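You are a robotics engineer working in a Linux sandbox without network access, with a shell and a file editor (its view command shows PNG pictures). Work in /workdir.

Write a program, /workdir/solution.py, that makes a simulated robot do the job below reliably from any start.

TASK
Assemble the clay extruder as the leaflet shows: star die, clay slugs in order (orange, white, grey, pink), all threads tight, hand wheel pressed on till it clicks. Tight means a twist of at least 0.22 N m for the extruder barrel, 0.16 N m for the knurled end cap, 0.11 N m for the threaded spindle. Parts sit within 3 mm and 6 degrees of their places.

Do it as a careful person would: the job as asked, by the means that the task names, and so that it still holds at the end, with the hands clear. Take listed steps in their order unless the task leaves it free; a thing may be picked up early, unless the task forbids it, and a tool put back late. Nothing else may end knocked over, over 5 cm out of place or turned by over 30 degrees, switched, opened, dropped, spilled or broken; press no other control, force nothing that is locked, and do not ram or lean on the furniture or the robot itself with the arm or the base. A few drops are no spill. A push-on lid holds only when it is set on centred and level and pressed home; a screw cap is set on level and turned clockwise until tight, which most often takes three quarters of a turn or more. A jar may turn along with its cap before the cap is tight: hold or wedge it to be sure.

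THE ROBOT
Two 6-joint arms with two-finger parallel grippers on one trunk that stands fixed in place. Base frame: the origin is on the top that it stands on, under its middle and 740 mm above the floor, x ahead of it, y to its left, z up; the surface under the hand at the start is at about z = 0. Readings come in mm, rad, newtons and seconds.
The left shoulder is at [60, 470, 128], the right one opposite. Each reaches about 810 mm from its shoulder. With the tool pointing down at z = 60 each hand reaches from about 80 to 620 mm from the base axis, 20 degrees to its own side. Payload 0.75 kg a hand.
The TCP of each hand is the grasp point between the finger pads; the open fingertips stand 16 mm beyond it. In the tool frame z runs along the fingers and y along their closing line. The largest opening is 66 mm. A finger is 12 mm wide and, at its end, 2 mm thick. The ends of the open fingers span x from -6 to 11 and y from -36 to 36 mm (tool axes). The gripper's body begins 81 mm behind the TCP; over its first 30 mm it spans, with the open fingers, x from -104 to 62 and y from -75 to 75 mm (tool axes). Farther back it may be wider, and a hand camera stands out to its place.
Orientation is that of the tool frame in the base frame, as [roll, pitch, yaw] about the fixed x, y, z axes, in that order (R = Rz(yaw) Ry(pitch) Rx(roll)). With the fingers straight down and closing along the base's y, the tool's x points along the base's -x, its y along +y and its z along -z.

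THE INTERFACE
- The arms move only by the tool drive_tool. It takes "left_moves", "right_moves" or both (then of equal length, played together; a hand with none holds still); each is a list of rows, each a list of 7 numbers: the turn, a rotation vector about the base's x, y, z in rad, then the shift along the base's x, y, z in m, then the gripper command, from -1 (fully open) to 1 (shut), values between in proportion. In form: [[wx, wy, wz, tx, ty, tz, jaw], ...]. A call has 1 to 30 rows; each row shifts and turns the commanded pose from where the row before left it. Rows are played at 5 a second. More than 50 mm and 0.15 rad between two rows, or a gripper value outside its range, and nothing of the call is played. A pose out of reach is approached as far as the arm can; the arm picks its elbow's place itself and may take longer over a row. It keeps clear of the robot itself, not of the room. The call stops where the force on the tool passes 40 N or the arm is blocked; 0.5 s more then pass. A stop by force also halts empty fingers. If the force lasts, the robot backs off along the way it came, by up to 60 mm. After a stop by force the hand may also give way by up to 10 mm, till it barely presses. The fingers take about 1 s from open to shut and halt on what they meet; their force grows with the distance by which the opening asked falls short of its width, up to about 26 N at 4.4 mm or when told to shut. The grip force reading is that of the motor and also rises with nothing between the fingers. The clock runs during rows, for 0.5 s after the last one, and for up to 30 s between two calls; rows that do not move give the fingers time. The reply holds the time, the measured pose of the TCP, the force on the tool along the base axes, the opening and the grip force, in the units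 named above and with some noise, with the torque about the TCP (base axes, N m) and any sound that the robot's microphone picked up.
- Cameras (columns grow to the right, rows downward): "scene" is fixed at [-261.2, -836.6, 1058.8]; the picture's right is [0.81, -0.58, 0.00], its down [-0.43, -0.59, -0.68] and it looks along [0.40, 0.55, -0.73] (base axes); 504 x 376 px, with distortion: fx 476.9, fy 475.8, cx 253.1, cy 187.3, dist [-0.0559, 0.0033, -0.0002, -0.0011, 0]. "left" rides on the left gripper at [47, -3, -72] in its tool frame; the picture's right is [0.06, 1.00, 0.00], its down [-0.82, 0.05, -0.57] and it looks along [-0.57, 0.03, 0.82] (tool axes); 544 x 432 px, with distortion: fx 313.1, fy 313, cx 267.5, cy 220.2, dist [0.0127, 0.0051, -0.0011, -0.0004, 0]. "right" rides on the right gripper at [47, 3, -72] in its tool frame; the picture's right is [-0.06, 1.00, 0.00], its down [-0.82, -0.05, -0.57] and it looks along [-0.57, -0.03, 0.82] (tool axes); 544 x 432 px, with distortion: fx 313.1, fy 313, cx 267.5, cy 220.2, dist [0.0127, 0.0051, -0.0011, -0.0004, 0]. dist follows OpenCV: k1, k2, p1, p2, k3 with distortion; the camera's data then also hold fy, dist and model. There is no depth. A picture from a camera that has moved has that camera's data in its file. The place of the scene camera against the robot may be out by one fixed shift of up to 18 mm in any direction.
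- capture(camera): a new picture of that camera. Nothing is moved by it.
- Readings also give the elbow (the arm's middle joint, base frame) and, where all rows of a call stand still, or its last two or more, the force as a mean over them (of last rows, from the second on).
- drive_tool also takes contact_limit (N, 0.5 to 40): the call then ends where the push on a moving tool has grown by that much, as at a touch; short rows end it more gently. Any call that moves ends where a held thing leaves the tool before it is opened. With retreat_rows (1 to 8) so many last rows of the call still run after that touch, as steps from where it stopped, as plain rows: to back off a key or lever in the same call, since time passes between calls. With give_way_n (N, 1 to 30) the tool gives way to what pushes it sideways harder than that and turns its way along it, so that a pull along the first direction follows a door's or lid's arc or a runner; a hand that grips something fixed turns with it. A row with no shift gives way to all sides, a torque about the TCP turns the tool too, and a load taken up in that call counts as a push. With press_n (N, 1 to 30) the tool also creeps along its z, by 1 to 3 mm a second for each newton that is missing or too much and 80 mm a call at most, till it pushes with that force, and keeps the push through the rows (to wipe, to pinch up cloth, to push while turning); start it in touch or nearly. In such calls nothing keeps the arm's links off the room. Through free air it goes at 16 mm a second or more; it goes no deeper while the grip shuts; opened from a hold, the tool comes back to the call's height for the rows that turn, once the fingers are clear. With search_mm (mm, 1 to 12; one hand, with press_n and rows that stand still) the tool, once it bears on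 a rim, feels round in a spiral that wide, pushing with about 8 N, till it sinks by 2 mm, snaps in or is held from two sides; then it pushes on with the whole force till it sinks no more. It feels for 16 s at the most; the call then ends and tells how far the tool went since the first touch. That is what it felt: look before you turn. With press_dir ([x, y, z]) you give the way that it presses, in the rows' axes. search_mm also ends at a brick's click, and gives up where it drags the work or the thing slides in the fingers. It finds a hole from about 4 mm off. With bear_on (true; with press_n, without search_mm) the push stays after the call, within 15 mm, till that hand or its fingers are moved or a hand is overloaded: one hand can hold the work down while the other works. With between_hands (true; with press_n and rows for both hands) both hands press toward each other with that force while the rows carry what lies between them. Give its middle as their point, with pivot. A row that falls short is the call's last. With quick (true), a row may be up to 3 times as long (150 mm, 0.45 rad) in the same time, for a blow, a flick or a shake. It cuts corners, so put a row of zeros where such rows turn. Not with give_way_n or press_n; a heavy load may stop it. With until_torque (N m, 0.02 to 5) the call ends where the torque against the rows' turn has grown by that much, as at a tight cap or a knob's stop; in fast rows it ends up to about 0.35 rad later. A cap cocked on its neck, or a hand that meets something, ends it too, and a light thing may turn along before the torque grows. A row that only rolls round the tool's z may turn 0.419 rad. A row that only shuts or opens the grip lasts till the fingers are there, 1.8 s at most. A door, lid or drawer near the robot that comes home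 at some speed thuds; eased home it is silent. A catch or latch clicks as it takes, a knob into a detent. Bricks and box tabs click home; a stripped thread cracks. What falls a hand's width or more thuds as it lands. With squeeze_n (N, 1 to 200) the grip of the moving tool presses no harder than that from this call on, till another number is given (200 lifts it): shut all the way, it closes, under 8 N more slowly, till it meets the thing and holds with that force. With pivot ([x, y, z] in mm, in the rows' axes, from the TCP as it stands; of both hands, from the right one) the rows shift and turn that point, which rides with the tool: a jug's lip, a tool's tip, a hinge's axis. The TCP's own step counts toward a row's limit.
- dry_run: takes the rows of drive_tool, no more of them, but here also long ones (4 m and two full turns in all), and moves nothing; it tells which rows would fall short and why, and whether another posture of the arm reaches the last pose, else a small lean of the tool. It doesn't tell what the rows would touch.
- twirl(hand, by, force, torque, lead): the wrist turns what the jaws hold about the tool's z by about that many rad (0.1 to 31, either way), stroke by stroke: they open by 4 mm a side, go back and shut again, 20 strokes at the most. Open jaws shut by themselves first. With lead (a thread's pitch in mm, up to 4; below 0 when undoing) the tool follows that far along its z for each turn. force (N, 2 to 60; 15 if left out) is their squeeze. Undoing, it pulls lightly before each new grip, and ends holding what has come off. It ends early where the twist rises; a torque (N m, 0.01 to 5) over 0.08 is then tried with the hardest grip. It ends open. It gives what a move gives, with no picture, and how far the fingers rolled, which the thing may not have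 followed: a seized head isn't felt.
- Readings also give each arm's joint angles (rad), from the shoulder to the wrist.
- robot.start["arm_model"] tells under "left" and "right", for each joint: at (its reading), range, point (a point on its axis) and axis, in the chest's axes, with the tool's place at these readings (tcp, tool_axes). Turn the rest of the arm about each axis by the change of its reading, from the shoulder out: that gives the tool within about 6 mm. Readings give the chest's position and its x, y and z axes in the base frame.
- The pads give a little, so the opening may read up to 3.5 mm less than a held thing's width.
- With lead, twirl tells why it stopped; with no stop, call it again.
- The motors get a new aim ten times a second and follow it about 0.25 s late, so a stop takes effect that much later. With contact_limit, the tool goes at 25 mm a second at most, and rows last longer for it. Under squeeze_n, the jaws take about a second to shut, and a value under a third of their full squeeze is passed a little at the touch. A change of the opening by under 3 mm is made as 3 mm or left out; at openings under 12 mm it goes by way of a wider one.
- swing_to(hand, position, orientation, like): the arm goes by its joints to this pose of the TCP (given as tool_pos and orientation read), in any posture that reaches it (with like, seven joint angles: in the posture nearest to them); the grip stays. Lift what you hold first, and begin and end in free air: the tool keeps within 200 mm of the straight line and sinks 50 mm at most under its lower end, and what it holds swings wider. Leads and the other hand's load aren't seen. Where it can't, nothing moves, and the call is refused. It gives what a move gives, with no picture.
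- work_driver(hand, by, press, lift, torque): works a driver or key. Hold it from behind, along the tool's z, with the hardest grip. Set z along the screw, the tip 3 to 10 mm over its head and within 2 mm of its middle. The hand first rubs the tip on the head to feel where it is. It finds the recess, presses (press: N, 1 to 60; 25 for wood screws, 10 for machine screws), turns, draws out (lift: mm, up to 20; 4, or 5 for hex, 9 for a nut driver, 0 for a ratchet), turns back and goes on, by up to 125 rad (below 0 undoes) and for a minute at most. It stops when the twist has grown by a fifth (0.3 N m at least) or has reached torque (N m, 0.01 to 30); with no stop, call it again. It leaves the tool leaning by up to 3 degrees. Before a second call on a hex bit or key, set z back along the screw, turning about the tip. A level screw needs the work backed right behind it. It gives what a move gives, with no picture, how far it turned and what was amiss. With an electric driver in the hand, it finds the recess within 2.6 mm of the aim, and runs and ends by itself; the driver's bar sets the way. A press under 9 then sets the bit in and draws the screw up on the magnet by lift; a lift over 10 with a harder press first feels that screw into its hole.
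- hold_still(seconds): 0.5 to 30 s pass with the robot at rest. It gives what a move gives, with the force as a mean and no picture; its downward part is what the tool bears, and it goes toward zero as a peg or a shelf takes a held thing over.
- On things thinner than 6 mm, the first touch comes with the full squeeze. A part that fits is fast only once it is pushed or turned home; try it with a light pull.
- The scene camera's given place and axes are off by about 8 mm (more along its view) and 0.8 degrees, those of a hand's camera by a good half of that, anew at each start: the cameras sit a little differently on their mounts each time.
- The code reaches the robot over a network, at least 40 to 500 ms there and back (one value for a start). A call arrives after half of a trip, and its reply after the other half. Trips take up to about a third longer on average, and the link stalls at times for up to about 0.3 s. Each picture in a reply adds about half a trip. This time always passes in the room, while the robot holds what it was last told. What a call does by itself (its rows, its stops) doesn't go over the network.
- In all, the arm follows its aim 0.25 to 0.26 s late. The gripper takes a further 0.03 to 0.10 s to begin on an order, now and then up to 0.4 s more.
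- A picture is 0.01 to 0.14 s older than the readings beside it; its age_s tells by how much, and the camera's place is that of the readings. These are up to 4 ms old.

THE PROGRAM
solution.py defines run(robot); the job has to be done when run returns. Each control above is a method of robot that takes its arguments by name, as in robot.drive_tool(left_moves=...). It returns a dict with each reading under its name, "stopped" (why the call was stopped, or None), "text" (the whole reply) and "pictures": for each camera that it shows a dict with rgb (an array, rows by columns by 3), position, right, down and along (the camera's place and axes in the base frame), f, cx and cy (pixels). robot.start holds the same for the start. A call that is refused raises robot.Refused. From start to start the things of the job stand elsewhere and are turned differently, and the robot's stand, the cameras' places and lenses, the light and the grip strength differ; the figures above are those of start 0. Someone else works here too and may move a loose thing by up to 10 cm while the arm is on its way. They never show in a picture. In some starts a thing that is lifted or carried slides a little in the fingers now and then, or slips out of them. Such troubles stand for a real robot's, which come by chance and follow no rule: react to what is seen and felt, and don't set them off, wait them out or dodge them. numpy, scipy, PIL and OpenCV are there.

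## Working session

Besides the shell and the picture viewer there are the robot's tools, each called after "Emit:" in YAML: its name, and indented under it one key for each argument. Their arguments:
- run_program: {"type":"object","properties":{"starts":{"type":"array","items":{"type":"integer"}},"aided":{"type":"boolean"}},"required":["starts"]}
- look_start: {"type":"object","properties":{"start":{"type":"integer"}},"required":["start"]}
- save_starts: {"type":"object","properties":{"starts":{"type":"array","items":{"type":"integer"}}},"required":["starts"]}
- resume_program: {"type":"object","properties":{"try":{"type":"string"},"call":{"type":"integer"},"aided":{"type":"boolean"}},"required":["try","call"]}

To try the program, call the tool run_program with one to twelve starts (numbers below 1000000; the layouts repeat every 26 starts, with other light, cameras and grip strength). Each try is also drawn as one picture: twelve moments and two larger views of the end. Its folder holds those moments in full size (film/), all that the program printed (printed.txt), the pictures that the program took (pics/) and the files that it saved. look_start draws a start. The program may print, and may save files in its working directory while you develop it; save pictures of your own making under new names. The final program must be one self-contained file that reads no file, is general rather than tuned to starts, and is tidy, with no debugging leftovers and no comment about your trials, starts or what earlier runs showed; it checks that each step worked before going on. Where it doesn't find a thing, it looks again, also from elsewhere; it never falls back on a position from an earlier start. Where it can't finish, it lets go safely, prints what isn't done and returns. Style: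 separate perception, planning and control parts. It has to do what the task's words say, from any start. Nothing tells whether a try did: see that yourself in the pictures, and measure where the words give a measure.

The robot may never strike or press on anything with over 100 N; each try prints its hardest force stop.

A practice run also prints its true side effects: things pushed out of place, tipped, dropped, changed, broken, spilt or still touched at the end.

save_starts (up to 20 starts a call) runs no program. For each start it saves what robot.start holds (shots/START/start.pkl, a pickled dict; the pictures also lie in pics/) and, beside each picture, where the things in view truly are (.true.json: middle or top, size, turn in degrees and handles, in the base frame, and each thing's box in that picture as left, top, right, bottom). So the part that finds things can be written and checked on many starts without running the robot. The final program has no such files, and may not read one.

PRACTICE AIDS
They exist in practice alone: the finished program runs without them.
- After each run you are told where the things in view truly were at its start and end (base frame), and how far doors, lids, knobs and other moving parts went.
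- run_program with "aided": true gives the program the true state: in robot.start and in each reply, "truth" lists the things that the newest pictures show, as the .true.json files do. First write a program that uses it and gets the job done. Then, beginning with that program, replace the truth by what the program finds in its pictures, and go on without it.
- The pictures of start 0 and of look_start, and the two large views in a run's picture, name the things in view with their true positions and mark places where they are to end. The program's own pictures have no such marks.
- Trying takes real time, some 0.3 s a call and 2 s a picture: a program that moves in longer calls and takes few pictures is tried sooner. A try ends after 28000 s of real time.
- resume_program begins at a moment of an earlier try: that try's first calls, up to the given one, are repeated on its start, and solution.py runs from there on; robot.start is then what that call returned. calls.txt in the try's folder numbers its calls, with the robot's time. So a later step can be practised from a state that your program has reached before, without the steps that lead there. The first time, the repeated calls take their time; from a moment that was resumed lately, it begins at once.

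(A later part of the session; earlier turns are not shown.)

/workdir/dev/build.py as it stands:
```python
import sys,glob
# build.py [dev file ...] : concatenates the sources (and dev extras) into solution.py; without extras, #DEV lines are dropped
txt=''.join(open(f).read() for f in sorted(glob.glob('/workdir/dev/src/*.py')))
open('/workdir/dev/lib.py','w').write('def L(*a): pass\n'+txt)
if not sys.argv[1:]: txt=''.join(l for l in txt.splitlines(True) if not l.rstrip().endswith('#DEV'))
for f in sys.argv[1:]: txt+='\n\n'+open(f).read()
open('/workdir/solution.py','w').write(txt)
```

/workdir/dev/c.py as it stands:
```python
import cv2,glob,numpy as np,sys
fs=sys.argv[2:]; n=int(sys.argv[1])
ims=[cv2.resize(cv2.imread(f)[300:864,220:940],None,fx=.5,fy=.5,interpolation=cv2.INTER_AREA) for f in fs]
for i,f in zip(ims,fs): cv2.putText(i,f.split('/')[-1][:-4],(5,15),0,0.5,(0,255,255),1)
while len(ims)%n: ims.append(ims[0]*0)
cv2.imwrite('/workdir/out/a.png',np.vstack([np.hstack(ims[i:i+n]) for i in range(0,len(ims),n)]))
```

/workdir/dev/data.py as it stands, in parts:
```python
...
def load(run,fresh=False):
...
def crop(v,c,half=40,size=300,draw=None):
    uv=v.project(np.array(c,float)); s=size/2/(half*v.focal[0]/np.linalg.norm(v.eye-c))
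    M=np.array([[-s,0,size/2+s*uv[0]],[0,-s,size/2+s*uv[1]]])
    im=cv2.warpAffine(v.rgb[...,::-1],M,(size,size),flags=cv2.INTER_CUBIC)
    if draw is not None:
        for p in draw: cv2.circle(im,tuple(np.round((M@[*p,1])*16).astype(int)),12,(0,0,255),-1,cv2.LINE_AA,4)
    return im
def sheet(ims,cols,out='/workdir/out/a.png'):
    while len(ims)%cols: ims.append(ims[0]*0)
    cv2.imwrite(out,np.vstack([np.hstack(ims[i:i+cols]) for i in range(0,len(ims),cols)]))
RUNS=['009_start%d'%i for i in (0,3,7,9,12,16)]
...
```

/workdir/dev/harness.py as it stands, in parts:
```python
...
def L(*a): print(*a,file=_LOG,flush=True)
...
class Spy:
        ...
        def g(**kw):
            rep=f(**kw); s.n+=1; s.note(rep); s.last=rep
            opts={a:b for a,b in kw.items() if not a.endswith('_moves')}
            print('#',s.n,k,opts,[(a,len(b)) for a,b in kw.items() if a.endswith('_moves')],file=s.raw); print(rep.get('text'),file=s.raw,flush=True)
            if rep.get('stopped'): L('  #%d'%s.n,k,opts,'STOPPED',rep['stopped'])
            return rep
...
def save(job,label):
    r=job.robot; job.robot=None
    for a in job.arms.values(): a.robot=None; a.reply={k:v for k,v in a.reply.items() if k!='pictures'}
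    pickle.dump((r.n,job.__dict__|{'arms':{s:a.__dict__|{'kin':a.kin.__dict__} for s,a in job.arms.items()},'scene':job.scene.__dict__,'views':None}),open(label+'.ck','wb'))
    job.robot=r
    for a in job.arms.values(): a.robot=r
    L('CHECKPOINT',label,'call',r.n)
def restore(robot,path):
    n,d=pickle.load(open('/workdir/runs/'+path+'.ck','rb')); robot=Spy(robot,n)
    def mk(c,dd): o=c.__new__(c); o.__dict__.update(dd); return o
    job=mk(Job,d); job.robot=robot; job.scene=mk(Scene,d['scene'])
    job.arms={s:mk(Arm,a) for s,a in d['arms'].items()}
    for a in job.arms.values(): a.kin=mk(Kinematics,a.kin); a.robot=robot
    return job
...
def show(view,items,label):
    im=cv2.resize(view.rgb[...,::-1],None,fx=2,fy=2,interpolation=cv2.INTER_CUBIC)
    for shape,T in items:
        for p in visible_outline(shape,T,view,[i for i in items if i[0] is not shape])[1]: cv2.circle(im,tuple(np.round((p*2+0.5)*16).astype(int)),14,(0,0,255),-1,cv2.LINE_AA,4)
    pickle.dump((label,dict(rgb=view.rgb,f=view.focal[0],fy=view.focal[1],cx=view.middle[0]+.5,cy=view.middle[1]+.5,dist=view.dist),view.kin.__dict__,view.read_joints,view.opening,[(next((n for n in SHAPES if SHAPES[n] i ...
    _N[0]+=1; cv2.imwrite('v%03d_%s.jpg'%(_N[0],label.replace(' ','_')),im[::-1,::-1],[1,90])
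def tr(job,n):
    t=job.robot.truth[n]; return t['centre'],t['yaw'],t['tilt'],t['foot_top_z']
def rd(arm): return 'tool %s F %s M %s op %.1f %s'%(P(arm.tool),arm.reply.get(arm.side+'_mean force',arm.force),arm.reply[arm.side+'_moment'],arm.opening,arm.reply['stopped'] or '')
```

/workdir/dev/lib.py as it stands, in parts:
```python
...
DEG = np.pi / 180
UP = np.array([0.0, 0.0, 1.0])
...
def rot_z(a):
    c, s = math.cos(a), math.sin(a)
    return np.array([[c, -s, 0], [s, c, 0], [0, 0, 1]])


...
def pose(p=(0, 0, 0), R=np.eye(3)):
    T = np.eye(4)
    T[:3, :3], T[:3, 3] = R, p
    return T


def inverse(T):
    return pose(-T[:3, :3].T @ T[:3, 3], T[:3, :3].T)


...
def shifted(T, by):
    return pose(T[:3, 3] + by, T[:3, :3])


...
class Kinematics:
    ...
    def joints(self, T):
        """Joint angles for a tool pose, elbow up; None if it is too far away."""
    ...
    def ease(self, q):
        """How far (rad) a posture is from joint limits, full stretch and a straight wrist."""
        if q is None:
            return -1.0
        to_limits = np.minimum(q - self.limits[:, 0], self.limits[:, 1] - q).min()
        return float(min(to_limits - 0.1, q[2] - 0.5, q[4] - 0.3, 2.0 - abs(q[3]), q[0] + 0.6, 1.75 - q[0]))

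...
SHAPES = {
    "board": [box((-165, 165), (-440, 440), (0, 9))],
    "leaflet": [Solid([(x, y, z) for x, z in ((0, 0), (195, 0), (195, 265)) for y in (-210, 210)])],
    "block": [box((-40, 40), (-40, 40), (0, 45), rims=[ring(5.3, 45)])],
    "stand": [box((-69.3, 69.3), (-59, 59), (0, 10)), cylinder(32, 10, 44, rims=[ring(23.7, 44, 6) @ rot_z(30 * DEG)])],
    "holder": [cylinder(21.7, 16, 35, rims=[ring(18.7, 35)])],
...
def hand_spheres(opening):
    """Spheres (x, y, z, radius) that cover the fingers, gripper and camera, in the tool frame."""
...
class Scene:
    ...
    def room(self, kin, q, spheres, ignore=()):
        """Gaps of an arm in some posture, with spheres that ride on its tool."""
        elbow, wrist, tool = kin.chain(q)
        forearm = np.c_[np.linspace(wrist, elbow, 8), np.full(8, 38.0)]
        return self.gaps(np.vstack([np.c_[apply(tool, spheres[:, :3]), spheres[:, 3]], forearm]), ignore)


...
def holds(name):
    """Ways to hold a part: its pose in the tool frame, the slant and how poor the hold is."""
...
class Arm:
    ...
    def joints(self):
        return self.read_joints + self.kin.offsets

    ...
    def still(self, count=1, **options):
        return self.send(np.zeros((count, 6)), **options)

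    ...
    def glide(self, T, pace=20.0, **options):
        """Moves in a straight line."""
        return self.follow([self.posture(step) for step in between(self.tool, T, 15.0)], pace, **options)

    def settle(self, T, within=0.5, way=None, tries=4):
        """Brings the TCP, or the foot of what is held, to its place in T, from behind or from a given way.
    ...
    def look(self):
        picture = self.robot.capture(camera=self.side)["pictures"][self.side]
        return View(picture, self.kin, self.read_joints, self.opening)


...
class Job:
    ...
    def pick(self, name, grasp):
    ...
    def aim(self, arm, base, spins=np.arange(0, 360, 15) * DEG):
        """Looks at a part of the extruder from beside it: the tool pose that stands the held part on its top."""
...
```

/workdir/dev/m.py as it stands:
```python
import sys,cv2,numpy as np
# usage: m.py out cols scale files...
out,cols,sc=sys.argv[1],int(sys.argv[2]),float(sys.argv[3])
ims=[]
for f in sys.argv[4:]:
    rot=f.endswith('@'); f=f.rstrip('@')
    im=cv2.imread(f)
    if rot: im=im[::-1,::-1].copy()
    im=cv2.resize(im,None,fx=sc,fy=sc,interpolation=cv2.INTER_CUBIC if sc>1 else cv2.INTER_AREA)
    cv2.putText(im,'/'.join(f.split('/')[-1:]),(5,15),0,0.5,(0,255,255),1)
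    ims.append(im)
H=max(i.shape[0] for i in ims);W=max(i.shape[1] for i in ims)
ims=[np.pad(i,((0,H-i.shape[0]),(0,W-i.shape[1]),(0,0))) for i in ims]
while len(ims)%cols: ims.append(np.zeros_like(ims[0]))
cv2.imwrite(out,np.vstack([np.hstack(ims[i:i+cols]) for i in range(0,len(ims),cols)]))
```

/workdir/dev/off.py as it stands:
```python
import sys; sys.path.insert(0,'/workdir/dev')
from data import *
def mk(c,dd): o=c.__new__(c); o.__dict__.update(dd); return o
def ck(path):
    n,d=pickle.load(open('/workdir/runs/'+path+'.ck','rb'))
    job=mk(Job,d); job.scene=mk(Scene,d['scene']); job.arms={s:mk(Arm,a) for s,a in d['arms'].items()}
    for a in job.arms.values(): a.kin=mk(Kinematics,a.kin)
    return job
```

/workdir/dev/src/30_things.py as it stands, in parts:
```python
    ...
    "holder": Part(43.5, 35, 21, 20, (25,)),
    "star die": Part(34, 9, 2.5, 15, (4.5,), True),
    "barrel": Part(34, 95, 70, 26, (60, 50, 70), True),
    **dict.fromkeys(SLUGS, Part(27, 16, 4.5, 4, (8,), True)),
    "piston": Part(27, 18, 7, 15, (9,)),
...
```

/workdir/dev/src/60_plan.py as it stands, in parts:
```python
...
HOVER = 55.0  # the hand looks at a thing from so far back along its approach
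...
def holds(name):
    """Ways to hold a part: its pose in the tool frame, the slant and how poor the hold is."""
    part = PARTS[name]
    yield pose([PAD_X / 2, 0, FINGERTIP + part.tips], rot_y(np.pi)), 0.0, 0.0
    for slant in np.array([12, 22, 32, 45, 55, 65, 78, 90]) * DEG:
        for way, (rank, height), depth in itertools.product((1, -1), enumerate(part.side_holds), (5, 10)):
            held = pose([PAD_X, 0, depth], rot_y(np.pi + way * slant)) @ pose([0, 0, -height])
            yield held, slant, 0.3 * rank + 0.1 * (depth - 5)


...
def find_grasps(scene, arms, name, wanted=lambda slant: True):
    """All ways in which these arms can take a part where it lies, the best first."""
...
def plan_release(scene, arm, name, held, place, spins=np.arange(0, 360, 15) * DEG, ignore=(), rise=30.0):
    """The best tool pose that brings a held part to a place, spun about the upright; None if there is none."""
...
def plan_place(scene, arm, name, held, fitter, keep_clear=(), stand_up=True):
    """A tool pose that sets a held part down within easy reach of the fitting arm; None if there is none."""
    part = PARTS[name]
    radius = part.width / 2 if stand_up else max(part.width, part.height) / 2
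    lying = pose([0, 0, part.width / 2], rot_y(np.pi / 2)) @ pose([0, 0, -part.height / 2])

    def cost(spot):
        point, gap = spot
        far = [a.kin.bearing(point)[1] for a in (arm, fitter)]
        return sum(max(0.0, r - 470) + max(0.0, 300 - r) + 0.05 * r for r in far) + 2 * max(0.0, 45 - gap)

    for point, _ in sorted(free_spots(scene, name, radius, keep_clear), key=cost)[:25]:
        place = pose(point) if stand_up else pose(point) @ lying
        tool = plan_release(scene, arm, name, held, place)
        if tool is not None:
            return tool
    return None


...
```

```bash
cd /workdir/dev; python3 - <<'E'
from off import *
job=ck('024_start0/white'); sc=job.scene
print({n:np.round(T[:3,3]).tolist() for n,T in sc.poses.items()})
name='grey slug'; held=next(holds(name))[0]; kin=job.arms['right'].kin
for spin in range(0,360,30):
    tool=sc.poses[name]@pose(R=rot_z(spin*DEG))@inverse(held); q=kin.joints(tool)
    print(spin,q,'%.2f'%kin.ease(q),np.array(sc.room(kin,q,hand_spheres(39),[name])))
E
```

```text
{'board': [324.0, -36.0, 0.0], 'leaflet': [504.0, -53.0, 0.0], 'wheel': [402.0, 278.0, 9.0], 'block': [393.0, -307.0, 9.0], 'cap': [441.0, -117.0, 9.0], 'square die': [247.0, 290.0, 9.0], 'piston': [284.0, -405.0, 9.0], 'stand': [304.0, -149.0, 10.0], 'pink slug': [463.0, -51.0, 9.0], 'spindle': [452.0, -418.0, 16.0], 'grey slug': [103.0, -22.0, -0.0], 'holder': [305.0, -149.0, 37.0], 'star die': [305.0, -149.0, 53.0], 'barrel': [304.0, -149.0, 64.0]}
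0 [1.47 0.47 1.62 0.   1.06 1.47] 0.28 [-4.3   4.45]
30 [1.47 0.47 1.61 0.   1.06 0.95] 0.28 [-21.77   4.45]
60 [1.47 0.47 1.61 0.   1.06 0.43] 0.28 [-14.56   4.45]
90 [ 1.47  0.47  1.61 -0.    1.06 -0.1 ] 0.28 [-11.69   4.45]
120 [ 1.48  0.47  1.61 -0.    1.06 -0.62] 0.27 [-33.06   4.45]
150 [ 1.48  0.47  1.61 -0.    1.06 -1.14] 0.27 [-34.55   4.45]
180 [ 1.48  0.47  1.62 -0.    1.05 -1.66] 0.27 [-34.55   4.45]
210 [ 1.48  0.47  1.62 -0.    1.05 -2.19] 0.27 [-34.55   4.45]
240 [ 1.48  0.47  1.62 -0.    1.05 -2.71] 0.24 [-13.51   4.45]
270 [1.47 0.47 1.62 0.   1.05 3.05] -0.09 [-11.11   4.45]
300 [1.47 0.47 1.62 0.   1.05 2.52] 0.28 [-26.94   4.45]
330 [1.47 0.47 1.62 0.   1.05 2.  ] 0.28 [-4.18  4.45]
```

```bash
cd /workdir/dev; sed -i 's/enumerate(part.side_holds), (5, 10))/enumerate(part.side_holds), (5, 10, 13))/' src/60_plan.py; sed -i 's/Part(27, 16, 4.5, 4, (8,), True)/Part(27, 16, 4.5, 4, (8.5,), True)/; s/Part(34, 9, 2.5, 15, (4.5,), True)/Part(34, 9, 2.5, 15, (4.5, 6.5), True)/' src/30_things.py; python3 build.py harness.py x5.py; python3 - <<'E'
from off import *
job=ck('024_start0/white'); sc=job.scene
t=time.time();print([(g.arm.side,round(g.cost,2),round(g.slant/DEG),g.held[:3,3]) for g in find_grasps(sc,job.arms.values(),'grey slug')[:5]],time.time()-t)
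E
```

```text
[('left', np.float64(1.22), 12, array([ 1.23,  0.  , 18.31])), ('left', np.float64(1.26), 12, array([ 1.23,  0.  , 21.31])), ('left', np.float64(1.28), 12, array([ 1.23,  0.  , 18.31])), ('left', np.float64(1.31), 12, array([ 1.23,  0.  , 21.31])), ('right', np.float64(1.33), 12, array([ 1.23,  0.  , 18.31]))] 2.8824853897094727
```

Emit:
resume_program:
  try: "024_start0"
  call: 223
  aided: true

```text
start 0: the program crashed; ended at 639 s after 52 calls; force stops 0; side effects: none; picture: runs/026_start0/film.png
truly, at the start (base frame, mm): cast extruder stand middle [300.0, -148.0, 31.0], turned -98.0 degrees; six-sided die holder middle [240.0, 126.0, 27.0], turned -90.0 degrees; star die middle [141.0, 134.0, 9.0], turned 88.0 degrees; orange clay slug middle [144.0, -110.0, 13.0], turned -38.0 degrees; white clay slug middle [195.0, -402.0, 17.0], turned 18.0 degrees; grey clay slug middle [99.0, -22.0, 8.0], turned -73.0 degrees; pink clay slug middle [458.0, -50.0, 17.0], turned -152.0 degrees; extruder piston middle [281.0, -404.0, 18.0], turned 66.0 degrees; extruder barrel middle [342.0, 75.0, 26.0], turned 73.0 degrees; knurled end cap middle [436.0, -115.0, 21.0], turned -55.0 degrees; threaded spindle middle [397.0, -413.0, 20.0], turned -68.0 degrees; hand wheel middle [396.0, 279.0, 19.0], turned -14.0 degrees; extruder ware board middle [320.0, -35.0, 5.0], turned -90.0 degrees; spindle block middle [389.0, -305.0, 32.0], turned -90.0 degrees; clay extruder leaflet middle [594.0, -50.0, 133.0], turned -90.0 degrees; sealed red paint pot middle [616.0, -477.0, 31.0], turned -78.0 degrees
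truly, at the end (base frame, mm): cast extruder stand middle [300.0, -148.0, 31.0], turned -98.0 degrees; six-sided die holder middle [301.0, -147.0, 55.0], turned -98.0 degrees; grey clay slug middle [106.0, -2.0, 8.0], turned -67.0 degrees; pink clay slug middle [458.0, -50.0, 17.0], turned -152.0 degrees; extruder piston middle [281.0, -404.0, 18.0], turned 66.0 degrees; extruder barrel middle [301.0, -147.0, 110.0], turned 177.0 degrees; knurled end cap middle [436.0, -115.0, 21.0], turned -55.0 degrees; threaded spindle middle [397.0, -413.0, 20.0], turned -68.0 degrees; hand wheel middle [396.0, 279.0, 19.0], turned -14.0 degrees; extruder ware board middle [320.0, -35.0, 5.0], turned -90.0 degrees; spindle block middle [389.0, -305.0, 32.0], turned -90.0 degrees; sealed red paint pot middle [616.0, -477.0, 31.0], turned -78.0 degrees; sealed green paint pot middle [641.0, -397.0, 31.0], turned -78.0 degrees
Traceback (most recent call last):
  File "solution.py", line 1429, in run
    tool=job.aim(arm,'barrel')
  File "solution.py", line 1364, in aim
    tool = plan_release(scene, arm, name, arm.held, place, spins, [base])
  File "solution.py", line 1038, in plan_release
    spheres = hand_spheres(min(PARTS[name].width + 16, FULL_OPENING))
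                               ~~~~~^^^^^^
KeyError: None
```

```bash
cd /workdir/runs/026_start0; cat log.txt printed.txt; python3 /workdir/dev/c.py 4 $(ls v*.jpg | tail -12)
```

```text
pick grey slug left slant 12.000000000000002 [107.3 -24.7  17.6] tilt 12.0 yaw 144.0 seen [102.4 -21.6   0.3] tilt 0.0 yaw -36.0 moved [-0.82  0.14  0.38] 0.52
  miss [ 0.3   0.86 -0.14] force [ 0.9 -1.   0.9]
  gripped 26.6 5.2 held [ 1.5  0.9 18.5] tilt 11.9 yaw -179.9
  in hand [ 0.1  0.1 18.5] tilt 11.5 yaw -179.9 [ 0.2   0.   -0.98] 0.20 opening 26.6
  set down [-0.36 -0.56  1.36] tool [113.5  -1.5  17.2] tilt 11.4 yaw 150.0 F [-1.1  0.3  0.3] M [0.01, -0.06, 0.04] op 26.6 
pick grey slug left slant 12.000000000000002 [115.2  -2.3  19.7] tilt 12.0 yaw 149.9 seen [111.9  -0.8  -0.6] tilt 0.0 yaw -30.1 moved [ 1.59 -1.35  0.27] 0.50
  miss [ 0.07 -0.96  0.95] force [-0.2  0.6  1.1]
  gripped 26.8 2.8 held [ 0.9 -0.8 20.3] tilt 12.1 yaw 179.8
  in hand [-0.4 -0.1 19.8] tilt 12.2 yaw 179.8 [ 0.21 -0.   -0.98] 0.28 opening 26.8
  set down [ 0.74 -1.38 -0.23] tool [112.6  -0.5  20.2] tilt 12.6 yaw 149.8 F [-0.4 -0.3  1. ] M [0.01, 0.02, 0.03] op 26.8 
pick grey slug left slant 12.000000000000002 [113.6  -1.1  18.4] tilt 12.0 yaw 150.0 seen [108.3   1.7   0.9] tilt 0.0 yaw -30.0 moved [-0.93  0.34  0.21] 0.57
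  miss [ 0.33 -0.77  0.67] force [-1.3  1.2  0.4]
  gripped 26.8 2.5 held [ 0.8 -0.5 17.5] tilt 11.7 yaw 179.9
  in hand [-2.  0. 17.] tilt 11.8 yaw 179.9 [ 0.2  -0.   -0.98] 0.36 opening 26.8
  set down [ 1.04 -0.79  1.33] tool [110.2  -0.   16.2] tilt 11.7 yaw 149.6 F [-0.8  0.7  0.6] M [-0.05, -0.03, 0.03] op 26.8 
pick grey slug left slant 12.000000000000002 [113.8  -2.1  19.8] tilt 12.0 yaw 149.7 seen [107.6   1.4  -0.6] tilt 0.0 yaw -30.3 moved [-1.39  0.61  0.24] 0.48
  miss [ 0.63 -0.01  0.85] force [-0.5 -0.1  0.6]
  gripped 26.8 2.3 held [ 0.9  0.3 20.4] tilt 12.1 yaw 179.9
  in hand [-0.9 -1.3 20.2] tilt 12.2 yaw 179.9 [ 0.21  0.   -0.98] 0.18 opening 26.8
  set down [ 0.15  1.36 -0.73] tool [113.4  -1.9  21.1] tilt 12.3 yaw 149.8 F [-0.9  0.4  0.2] M [0.01, -0.03, 0.0] op 26.8 
Traceback (most recent call last):
  File "solution.py", line 1429, in run
    tool=job.aim(arm,'barrel')
  File "solution.py", line 1364, in aim
    tool = plan_release(scene, arm, name, arm.held, place, spins, [base])
  File "solution.py", line 1038, in plan_release
    spheres = hand_spheres(min(PARTS[name].width + 16, FULL_OPENING))
                               ~~~~~^^^^^^
KeyError: None
```

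```bash
cd /workdir/dev; python3 - <<'E'
s=open('src/60_plan.py').read()
s=s.replace("""        if tool is not None:
            return tool
    return None
""","""        if tool is not None and plan_release(scene, fitter, name, next(holds(name))[0], pose(point), rise=HOVER) is not None:
            return tool
    return None
""")
s=s.replace("for r in far) + 2 * max(0.0, 45 - gap)","for r in far) + 2 * max(0.0, 45 - gap) + max(0.0, 190 - point[0])")
open('src/60_plan.py','w').write(s)
E
python3 build.py harness.py x5.py
```

```text
(no output)
```

Emit:
resume_program:
  try: "024_start0"
  call: 223
  aided: true

```text
start 0: the program ran to its end; ended at 869 s after 139 calls; force stops 0; side effects: none; picture: runs/027_start0/film.png
truly, at the start (base frame, mm): cast extruder stand middle [300.0, -148.0, 31.0], turned -98.0 degrees; six-sided die holder middle [240.0, 126.0, 27.0], turned -90.0 degrees; star die middle [141.0, 134.0, 9.0], turned 88.0 degrees; orange clay slug middle [144.0, -110.0, 13.0], turned -38.0 degrees; white clay slug middle [195.0, -402.0, 17.0], turned 18.0 degrees; grey clay slug middle [99.0, -22.0, 8.0], turned -73.0 degrees; pink clay slug middle [458.0, -50.0, 17.0], turned -152.0 degrees; extruder piston middle [281.0, -404.0, 18.0], turned 66.0 degrees; extruder barrel middle [342.0, 75.0, 26.0], turned 73.0 degrees; knurled end cap middle [436.0, -115.0, 21.0], turned -55.0 degrees; threaded spindle middle [397.0, -413.0, 20.0], turned -68.0 degrees; hand wheel middle [396.0, 279.0, 19.0], turned -14.0 degrees; extruder ware board middle [320.0, -35.0, 5.0], turned -90.0 degrees; spindle block middle [389.0, -305.0, 32.0], turned -90.0 degrees; clay extruder leaflet middle [594.0, -50.0, 133.0], turned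 -90.0 degrees; sealed red paint pot middle [616.0, -477.0, 31.0], turned -78.0 degrees
truly, at the end (base frame, mm): cast extruder stand middle [300.0, -148.0, 31.0], turned -98.0 degrees; six-sided die holder middle [300.0, -148.0, 55.0], turned -100.0 degrees; grey clay slug middle [300.0, -148.0, 103.0], turned -131.0 degrees; extruder piston middle [301.0, -148.0, 136.0], turned 105.0 degrees; extruder barrel middle [300.0, -148.0, 110.0], turned 172.0 degrees; knurled end cap middle [300.0, -148.0, 159.0], turned -63.0 degrees; threaded spindle middle [397.0, -413.0, 20.0], turned -68.0 degrees; hand wheel middle [396.0, 279.0, 19.0], turned -14.0 degrees; extruder ware board middle [320.0, -35.0, 5.0], turned -90.0 degrees; spindle block middle [389.0, -305.0, 32.0], turned -90.0 degrees; square die middle [241.0, 291.0, 14.0], turned -90.0 degrees; clay extruder leaflet middle [594.0, -50.0, 133.0], turned -90.0 degrees; terracotta pinch bowl middle [616.0, 453.0, 26.0], turned -90.0 degrees
```

```bash
cd /workdir/runs/027_start0; cat log.txt printed.txt; python3 /workdir/dev/c.py 4 $(ls v*.jpg | tail -12)
```

```text
pick grey slug left slant 12.000000000000002 [107.3 -24.7  17.6] tilt 12.0 yaw 144.0 seen [102.6 -21.6   0.3] tilt 0.0 yaw -36.0 moved [-0.69  0.16  0.39] 0.56
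  miss [-0.22 -0.55 -0.22] force [-0.5  0.3 -0.2]
  gripped 26.6 4.1 held [ 1.  -0.5 18.5] tilt 12.0 yaw 179.8
  in hand [-1.3 -0.  18. ] tilt 11.9 yaw 179.8 [ 0.21 -0.01 -0.98] 0.35 opening 26.6
  set down [-1.06 -0.22 -0.06] tool [191.8  -2.2  27.4] tilt 12.2 yaw 104.7 F [ 0.2 -0.7  0.3] M [0.03, -0.01, 0.0] op 26.6 
pick grey slug right slant 0.0 [191.6   1.6  30.1] tilt 0.0 yaw -111.0 seen [189.5   0.2   9.7] tilt 0.0 yaw 69.0 moved [-1.58 -0.    0.1 ] 0.44
  miss [-0.49  0.28  0.25] force [-0.6 -0.4  0.6]
  gripped 26.4 5.4 held [ 1.3  0.4 20.3] tilt 0.4 yaw 180.0
  in hand [ 1.9 -1.1 20.1] tilt 1.0 yaw 180.0 [-0.02  0.01 -1.  ] 0.22 opening 26.4
  in hand [ 1.5  1.3 19.8] tilt 1.5 yaw -180.0 [-0.02  0.01 -1.  ] 0.25 opening 26.4
  aim barrel [ 304.6 -149.1   63.8] tilt 0.0 yaw 81.4 moved [ 0.07  0.02 -0.03] 0.70
miss [-0.49  0.95 -0.75] tool [ 306.8 -150.5  176.9] tilt 1.9 yaw -135.0 F [-0.8 -0.5  1.2] M [-0.02, -0.03, -0.04] op 26.4 
([300.0, -146.0, 103.0], -126.0, 0, [95.0, 111.0])
CHECKPOINT grey call 258
pick pink slug right slant 12.000000000000002 [463.  -51.1  31.1] tilt 12.0 yaw -132.0 seen [461.7 -51.2   9.4] tilt 0.0 yaw 48.0 moved [-1.19  0.03  0.09] 0.42
  miss [-0.05  0.53 -0.41] force [-2.3 -1.1 -0.6]
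  gripped 26.4 5.8 held [ 4.5  0.4 21.8] tilt 11.9 yaw 179.8
  in hand [ 4.   0.6 21.1] tilt 11.4 yaw 179.8 [-0.2  -0.   -0.98] 0.39 opening 26.4
  set down [-1.4   0.84  0.1 ] tool [ 291.5 -281.4   30.8] tilt 11.2 yaw -150.2 F [-0.2  0.6  1.1] M [-0.03, 0.0, -0.01] op 26.4 
pick pink slug right slant 0.0 [ 292.8 -280.4   29.9] tilt 0.0 yaw -162.0 seen [ 290.3 -281.6    9.5] tilt 0.0 yaw 18.0 moved [-1.07 -0.76  0.06] 0.37
  miss [-0.52 -0.46 -1.09] force [ 0.7 -0.3  1.2]
  gripped 26.6 5.4 held [ 2.2 -0.2 21.6] tilt 0.2 yaw -179.9
  in hand [ 0.1  0.4 21.1] tilt 1.3 yaw -179.9 [-0.02 -0.01 -1.  ] 0.31 opening 26.6
  in hand [ 0.5 -0.4 21. ] tilt 1.9 yaw -179.9 [-0.03  0.   -1.  ] 0.25 opening 26.6
  aim barrel [ 304.6 -149.    64. ] tilt 0.0 yaw 81.4 moved [-0.01  0.13  0.21] 0.68
miss [-0.45  0.91 -1.6 ] tool [ 304.5 -149.8  179.1] tilt 1.8 yaw -120.1 F [ 0.4 -0.1  0.3] M [0.03, 0.03, -0.06] op 26.6 
([302.0, -148.0, 119.0], -126.0, 0, [111.0, 127.0])
CHECKPOINT pink call 291
pick piston right slant 0.0 [ 285.  -404.8   31.9] tilt 0.0 yaw -168.0 seen [ 284.4 -404.6    8.7] tilt 0.0 yaw 12.0 moved [ 0.85  0.48 -0.17] 0.65
  miss [ 0.76  0.24 -0.07] force [0.5 0.1 1.8]
  gripped 27.1 15.3 held [ 0.8  0.1 23.1] tilt 0.2 yaw 179.8
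  in hand [-1.4 -0.1 22.6] tilt 0.3 yaw 179.8 [ 0.  0. -1.] 0.61 opening 27.1
  in hand [-1.5 -0.1 22.9] tilt 1.4 yaw 179.8 [-0.02  0.   -1.  ] 0.64 opening 27.1
  aim barrel [ 304.6 -149.1   64. ] tilt 0.0 yaw 81.4 moved [ 0.09 -0.16  0.03] 0.65
miss [-0.55  0.06  0.54] tool [ 304.  -150.9  178.9] tilt 1.6 yaw -120.5 F [0.1 0.7 0.1] M [-0.02, 0.03, -0.04] op 27.1 
([301.0, -148.0, 136.0], 111.0, 0, [127.0, 145.0])
CHECKPOINT piston call 311
pick cap right slant 0.0 [ 442.2 -115.8   32.4] tilt 0.0 yaw -132.0 seen [ 440.8 -116.7    9.4] tilt 0.0 yaw 48.0 moved [-0.34  0.18 -0.06] 0.55
  miss [ 0.25 -0.96 -0.11] force [0.9 0.6 0.5]
  gripped 43.2 18.1 held [ 2.1 -0.7 23.1] tilt 0.2 yaw -179.8
  in hand [ 0.5  0.2 21.5] tilt 2.3 yaw -179.8 [ 0.04 -0.   -1.  ] 0.46 opening 43.2
  in hand [ 1.  -0.1 20.7] tilt 1.9 yaw -179.8 [ 0.03  0.01 -1.  ] 0.52 opening 43.2
  aim barrel [ 304.5 -149.1   63.9] tilt 0.0 yaw 81.4 moved [-0.13 -0.   -0.16] 0.72
miss [-0.    0.16 -1.34] tool [ 305.6 -148.1  182.8] tilt 1.6 yaw -134.7 F [ 1.1 -0.2  0.9] M [-0.02, -0.01, -0.05] op 43.2 
CHECKPOINT cap_entry call 327
tool [ 305.3 -148.5  175. ] tilt 1.5 yaw -134.7 F [0.61, -0.09, 4.81] M [0.05, -0.1, -0.01] op 43.2 
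tool [ 305.3 -148.4  175. ] tilt 1.5 yaw -134.7 F [0.13, -0.24, 4.86] M [0.01, -0.07, -0.03] op 43.2 
([300.0, -148.0, 165.0], -59.0, 0, [154.0, 177.0])
tool [ 305.6 -148.   174.9] tilt 1.2 yaw -134.6 F [0.69, 0.74, 0.32] M [-0.02, 0.03, 0.03] op 60.1 
[ 0.84  0.25 -0.3 ] tool [ 303.7 -149.4  175.2] tilt 0.2 yaw -127.3 F [0.3 1.4 1.2] M [-0.01, 0.02, 0.01] op 60.1  [ 0.92  0.15  1.55 -0.    1.43  0.  ]
([300.0, -148.0, 165.0], -59.0, 0, [154.0, 177.0]) ([300.0, -148.0, 110.0], 176.0, 0, [63.0, 158.0])
CHECKPOINT cap_on call 337
tool [ 305.7 -148.4  165.5] tilt 1.1 yaw 87.1 F [1.25, 1.17, -0.19] M [-0.04, 0.02, 0.02] op 66.0  [ 0.92  0.18  1.55 -0.    1.43  2.54] 
fingers rolled: 18.326
strokes: 7
([300.0, -148.0, 160.0], -16.0, 0, [148.0, 171.0]) ([300.0, -148.0, 110.0], 175.0, 0, [63.0, 158.0])
  #340 twirl {'hand': 'right', 'by': 31, 'force': 15, 'torque': 0.26, 'lead': 2} STOPPED the twist at the wrist rose to the torque asked for
tool [ 304.3 -149.3  164.8] tilt 1.3 yaw -77.4 F [0.16, 0.22, -0.56] M [0.02, -0.01, -0.03] op 65.2 the twist at the wrist rose to the torque asked for [ 0.92  0.18  1.56  0.    1.43 -0.87] 
fingers rolled: 0.576
strokes: 2
stopped: the twist at the wrist rose to the torque asked for
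([300.0, -147.0, 159.0], -59.0, 0, [148.0, 171.0]) ([300.0, -147.0, 110.0], 176.0, 0, [63.0, 158.0])
CHECKPOINT twirled call 341
tool [ 304.6 -149.   164.7] tilt 1.1 yaw -77.3 F [0.55, 0.4, 1.51] M [-0.02, 0.03, 0.05] op 43.0 
tool [ 304.6 -149.1  164.7] tilt 1.2 yaw -78.7 F [1.01, 0.57, -0.12] M [0.14, -0.13, 0.1] op 43.0  ([300.0, -148.0, 159.0], -60.0, 0) 175.0 -98.0 
tool [ 304.7 -149.1  164.7] tilt 1.2 yaw -80.3 F [0.22, -0.26, -0.05] M [0.1, -0.11, 0.31] op 43.0  ([300.0, -148.0, 159.0], -62.0, 0) 173.0 -98.0 
tool [ 304.7 -149.   164.7] tilt 1.2 yaw -81.6 F [0.52, -1.04, -0.01] M [0.13, -0.11, 0.58] op 43.0  ([300.0, -148.0, 159.0], -63.0, 0) 172.0 -98.0 
tool [ 304.8 -149.4  164.8] tilt 1.3 yaw -84.2 F [1.5, -0.28, 0.56] M [-0.03, 0.1, 0.45] op 43.2  ([300.0, -147.0, 159.0], -64.0, 0) 171.0 -98.0 
tool [ 305.  -149.9  164.6] tilt 1.2 yaw -86.1 F [1.51, 0.42, 3.65] M [-0.04, 0.14, 0.53] op 43.4  ([300.0, -147.0, 160.0], -64.0, 0) 171.0 -98.0 
tool [ 305.  -150.4  164.7] tilt 1.3 yaw -88.2 F [1.51, -0.18, 3.38] M [0.02, 0.07, 0.48] op 43.5  ([300.0, -147.0, 160.0], -64.0, 0) 171.0 -98.0 
tool [ 304.9 -150.7  164.7] tilt 1.3 yaw -90.1 F [0.83, -1.3, 3.93] M [0.02, 0.08, 0.46] op 43.6  ([300.0, -146.0, 160.0], -65.0, 1) 170.0 -98.0 
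tool [ 304.9 -151.1  164.8] tilt 1.4 yaw -92.2 F [-0.45, -2.47, 3.57] M [-0.04, 0.06, 0.47] op 43.6  ([300.0, -146.0, 160.0], -65.0, 1) 170.0 -98.0 
([300.0, -148.0, 159.0], -63.0, 0, [148.0, 171.0]) ([300.0, -148.0, 110.0], 172.0, 0, [63.0, 158.0])
CHECKPOINT cap call 362
```

View /workdir/out/a.png

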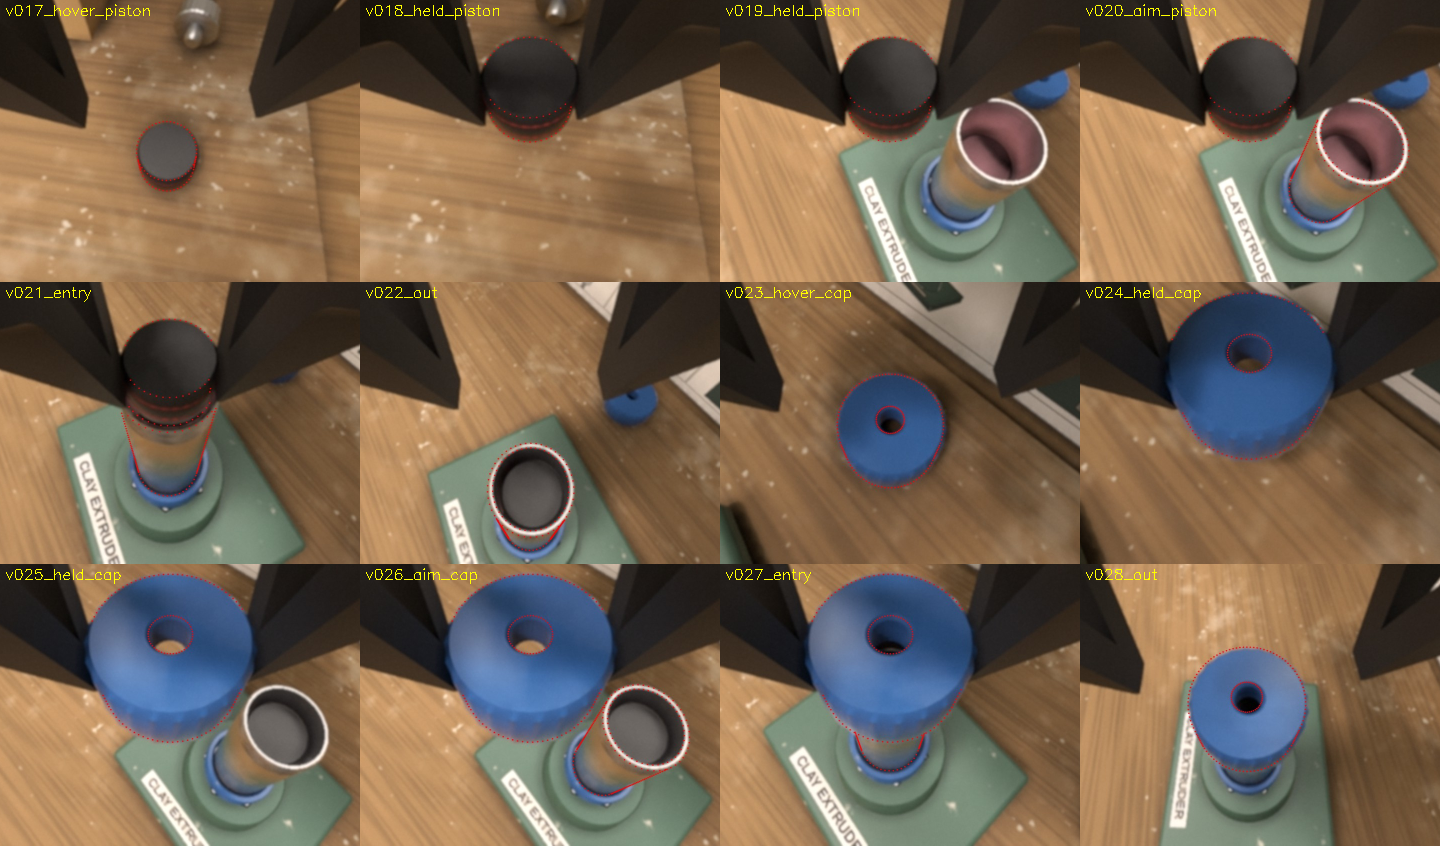

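```bash
cd /workdir/dev
cat > x6.py <<'E'
def run(robot):
    job=restore(robot,'027_start0/cap'); sc=job.scene; arm=job.arms['right']; robot=job.robot
    sc.poses['cap']=sc.poses['barrel']@pose([0,0,85]); name='spindle'
    for g in find_grasps(sc,[arm],name,lambda s:30*DEG<s<56*DEG):
        if plan_release(sc,arm,name,g.held,sc.poses['block']@pose([0,0,45]),ignore=['block']) is not None and plan_release(sc,arm,name,g.held,sc.poses['block']@pose([0,0,15]),ignore=[]) is not None: break
    job.pick(name,g); save(job,'spindle')
    tool=job.aim(arm,'block')
    arm.glide(shifted(tool,12*UP)); L('miss',arm.settle(shifted(tool,2*UP),0.4,UP),rd(arm))
    v=arm.look(); show(v,[(SHAPES['block'],sc.poses['block']),(SHAPES[name],v.tool@arm.held)],'entry'); L(tr(job,name))
    save(job,'spindle_entry')
    for i in range(3): arm.still(8,press_n=3,press_dir=[0,0,-1]); L(rd(arm))
    v=arm.look(); show(v,[(SHAPES['block'],sc.poses['block']),(SHAPES[name],v.tool@arm.held)],'in'); L(tr(job,name))
    save(job,'spindle_in')
E
python3 build.py harness.py x6.py
```

```text
(no output)
```

Emit:
resume_program:
  try: "027_start0"
  call: 362
  aided: true

```text
start 0: the program ran to its end; ended at 907 s after 19 calls; force stops 0; side effects: gun spindle is still touched; picture: runs/028_start0/film.png
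truly, at the start (base frame, mm): cast extruder stand middle [300.0, -148.0, 31.0], turned -98.0 degrees; six-sided die holder middle [240.0, 126.0, 27.0], turned -90.0 degrees; star die middle [141.0, 134.0, 9.0], turned 88.0 degrees; orange clay slug middle [144.0, -110.0, 13.0], turned -38.0 degrees; white clay slug middle [195.0, -402.0, 17.0], turned 18.0 degrees; grey clay slug middle [99.0, -22.0, 8.0], turned -73.0 degrees; pink clay slug middle [458.0, -50.0, 17.0], turned -152.0 degrees; extruder piston middle [281.0, -404.0, 18.0], turned 66.0 degrees; extruder barrel middle [342.0, 75.0, 26.0], turned 73.0 degrees; knurled end cap middle [436.0, -115.0, 21.0], turned -55.0 degrees; threaded spindle middle [397.0, -413.0, 20.0], turned -68.0 degrees; hand wheel middle [396.0, 279.0, 19.0], turned -14.0 degrees; extruder ware board middle [320.0, -35.0, 5.0], turned -90.0 degrees; spindle block middle [389.0, -305.0, 32.0], turned -90.0 degrees; clay extruder leaflet middle [594.0, -50.0, 133.0], turned -90.0 degrees; sealed red paint pot middle [616.0, -477.0, 31.0], turned -78.0 degrees
truly, at the end (base frame, mm): cast extruder stand middle [300.0, -148.0, 31.0], turned -98.0 degrees; six-sided die holder middle [300.0, -148.0, 55.0], turned -100.0 degrees; extruder barrel middle [300.0, -148.0, 110.0], turned 172.0 degrees; knurled end cap middle [300.0, -148.0, 159.0], turned -63.0 degrees; threaded spindle middle [385.0, -304.0, 108.0], turned -56.0 degrees; hand wheel middle [396.0, 279.0, 19.0], turned -14.0 degrees; spindle block middle [389.0, -305.0, 32.0], turned -90.0 degrees; sealed green paint pot middle [641.0, -397.0, 31.0], turned -78.0 degrees; sealed red paint pot middle [616.0, -477.0, 31.0], turned -78.0 degrees; extruder ware board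 middle [320.0, -35.0, 5.0], turned -90.0 degrees; square die middle [241.0, 291.0, 14.0], turned -90.0 degrees; clay extruder leaflet middle [594.0, -50.0, 133.0], turned -90.0 degrees; terracotta pinch bowl middle [616.0, 453.0, 26.0], turned -90.0 degrees
```

```bash
cd /workdir/runs/028_start0; cat log.txt printed.txt; python3 ../../dev/m.py /workdir/out/a.png 3 0.55 $(ls v*.jpg)
```

```text
pick spindle right slant 55.0 [ 365.1 -408.6   30.1] tilt 29.4 yaw 173.7 seen [ 450.9 -415.    14.9] tilt 83.6 yaw -3.1 moved [-1.14  3.13 -0.81] 0.25
  miss [-0.35  0.2   0.04] force [-1.2 -0.2  0.9]
  gripped 27.1 26.0 held [-68.4   0.3  55.7] tilt 54.6 yaw 179.4
  in hand [-73.5   0.   52.1] tilt 57.4 yaw 179.5 [ 0.84  0.01 -0.54] 0.26 opening 27.1
CHECKPOINT spindle call 370
  in hand [-73.1  -0.1  52.4] tilt 57.1 yaw 179.5 [ 0.84  0.01 -0.54] 0.34 opening 27.1
  aim block [ 392.8 -306.6    8.9] tilt 0.0 yaw -0.5 moved [0.11 0.27 0.08] 0.81
miss [ 0.33 -0.08 -0.09] tool [ 395.2 -310.   145.9] tilt 57.2 yaw 135.4 F [0.3 0.2 1.9] M [-0.06, 0.0, -0.03] op 27.1 
([385.0, -304.0, 108.0], -56.0, 4, [53.0, 163.0])
CHECKPOINT spindle_entry call 377
tool [ 395.1 -310.1  145.8] tilt 57.2 yaw 135.5 F [0.38, -0.22, 2.89] M [-0.07, 0.01, -0.03] op 27.1 
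tool [ 395.1 -310.2  145.8] tilt 57.4 yaw 135.5 F [0.41, -0.18, 2.8] M [0.0, -0.05, 0.01] op 27.1 
tool [ 395.  -310.2  145.8] tilt 57.4 yaw 135.4 F [0.31, -0.02, 2.78] M [-0.02, -0.01, -0.03] op 27.1 
([385.0, -304.0, 108.0], -56.0, 4, [53.0, 163.0])
CHECKPOINT spindle_in call 381
```

View /workdir/out/a.png

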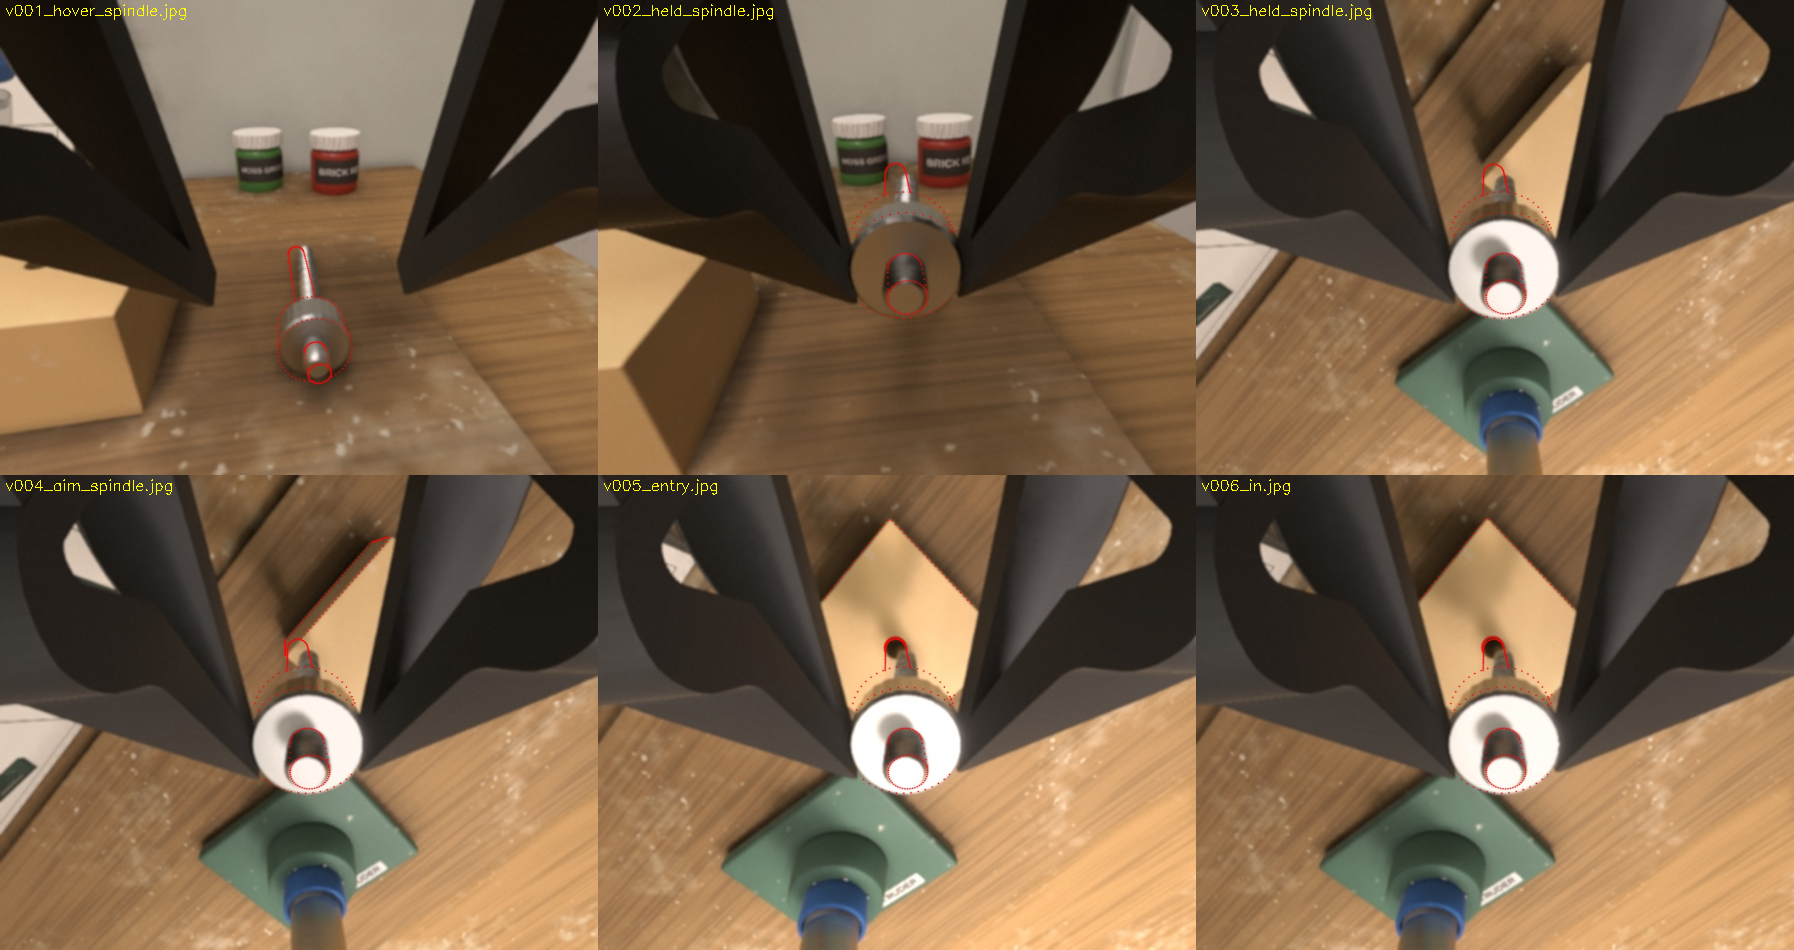

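```bash
cd /workdir/dev; cat geo.py; python3 - <<'E'
from data import *
ims=[]
for r in RUNS:
    D=load(r)
    for v in D['close'].get('spindle',[])[:2]:
        ims.append(crop(v,np.array(D['truth']['spindle']['centre'],float)+[3,0,0],62,450))
print(len(ims)); sheet(ims[:8],4)
E
```

```text
import sys; sys.path.insert(0,'/workdir/dev')
from data import *
def lying(th,L):
    # unknown sense: try later
    return None
M={
'stand':(lambda p:[box((-p[0],p[0]),(-p[1]+p[6],p[1]+p[6]),(0,p[2])),cylinder(p[3],p[2],p[4],rims=[ring(p[5],p[4],6)@rot_z(np.pi/6)])],[69,59,12,32,44,24,0]),
'holder':(lambda p:[turned([(p[0],0),(p[0],p[1])],6),cylinder(p[2],p[1],p[3],rims=[ring(p[4],p[3])])],[23.1,14,22,35,18]),
'die':(lambda p:[cylinder(p[0],0,p[1])],[17,9]),
'slug':(lambda p:[turned([(p[0],0),(p[1],p[3]/4),(p[2],p[3]/2),(p[1],p[3]*.75),(p[0],p[3])])],[11.5,13,13.5,16]),
'piston':(lambda p:[cylinder(p[0],0,p[1])],[14,18]),
'cap':(lambda p:[turned([(p[0],0),(p[0],p[1]-1.5),(p[3],p[1])],rims=[ring(p[2],p[1])])],[22,23,6,21]),
'wheel':(lambda p:[turned([(p[0],0),(p[0],p[1]),(p[2],p[3]),(5,19)])],[27,12,20,17]),
'block':(lambda p:[box((-p[0],p[0]),(-p[0],p[0]),(0,p[1]),rims=[ring(p[2],p[1])])],[40,45,5.5]),
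}
if __name__=='__main__':
  Ds=[load(r) for r in RUNS]
  for name in sys.argv[1:]:
    f,p=M[name]; p=np.array(p,float); cases=[]
    for D in Ds:
        b=D['truth']['block']; Tb=true_pose('block',b); sh=fit_shape(SHAPES['block'],Tb,D['views'][:8],(7,7,0,0,0,2))[0][:3,3]-Tb[:3,3]
        for n in (['white','pink'] if name=='slug' else [name]):
            th=D['truth'].get(n)
            if not th or th['tilt'] or n not in D['close']: continue
            T=shifted(true_pose(n,th),sh); T[2,3]=th['foot_top_z'][0]; k=D['close'][n][0].kin
            V=D['close'][n]+sorted([v for v in D['views'] if v.kin is k and v.shows(v.project(T[None,:3,3]))[0]],key=lambda v:np.linalg.norm(v.eye-T[:3,3]))[:3]
            best=max((fit_shape(f(p),T@pose(R=rot_z(a*DEG)),V,(4,4,0,0,0,3*(name in('stand','holder','block')))) for a in ((0,30) if name=='holder' else (0,))),key=lambda r:r[1])
            cases.append([best[0],V])
    def score(p,keep=False):
        s=f(p); tot=0
        for c in cases:
            T,sc=fit_shape(s,c[0],c[1],(.3,.3,0.1,0,0,.3*(name in('stand','holder','block')))); tot+=sc
            if keep: c[0]=pose([*T[:2,3],c[0][2,3]],T[:3,:3])
        return tot/len(cases)
    for step in (2,1,0.5,0.25):
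        cur=score(p,True)
        for i in range(len(p)):
            for sg in (1,-1):
                moved=False
                while True:
                    q=p.copy(); q[i]+=sg*step; s=score(q)
                    if s<=cur: break
                    p,cur,moved=q,s,True
                if moved: break
    print(name,p,round(cur,2),flush=True)
    ims=[]
    for T,V in cases[:4]:
        v=V[0]; c=apply(T,[0,0,f(p)[-1].corners[:,2].max()/2]); ims.append(crop(v,c,np.abs(f(p)[0].corners[:,:2]).max()*1.5,400,visible_outline(f(p),T,v)[1]))
    sheet(ims,4,f'/workdir/out/geo_{name}.png')
4
```

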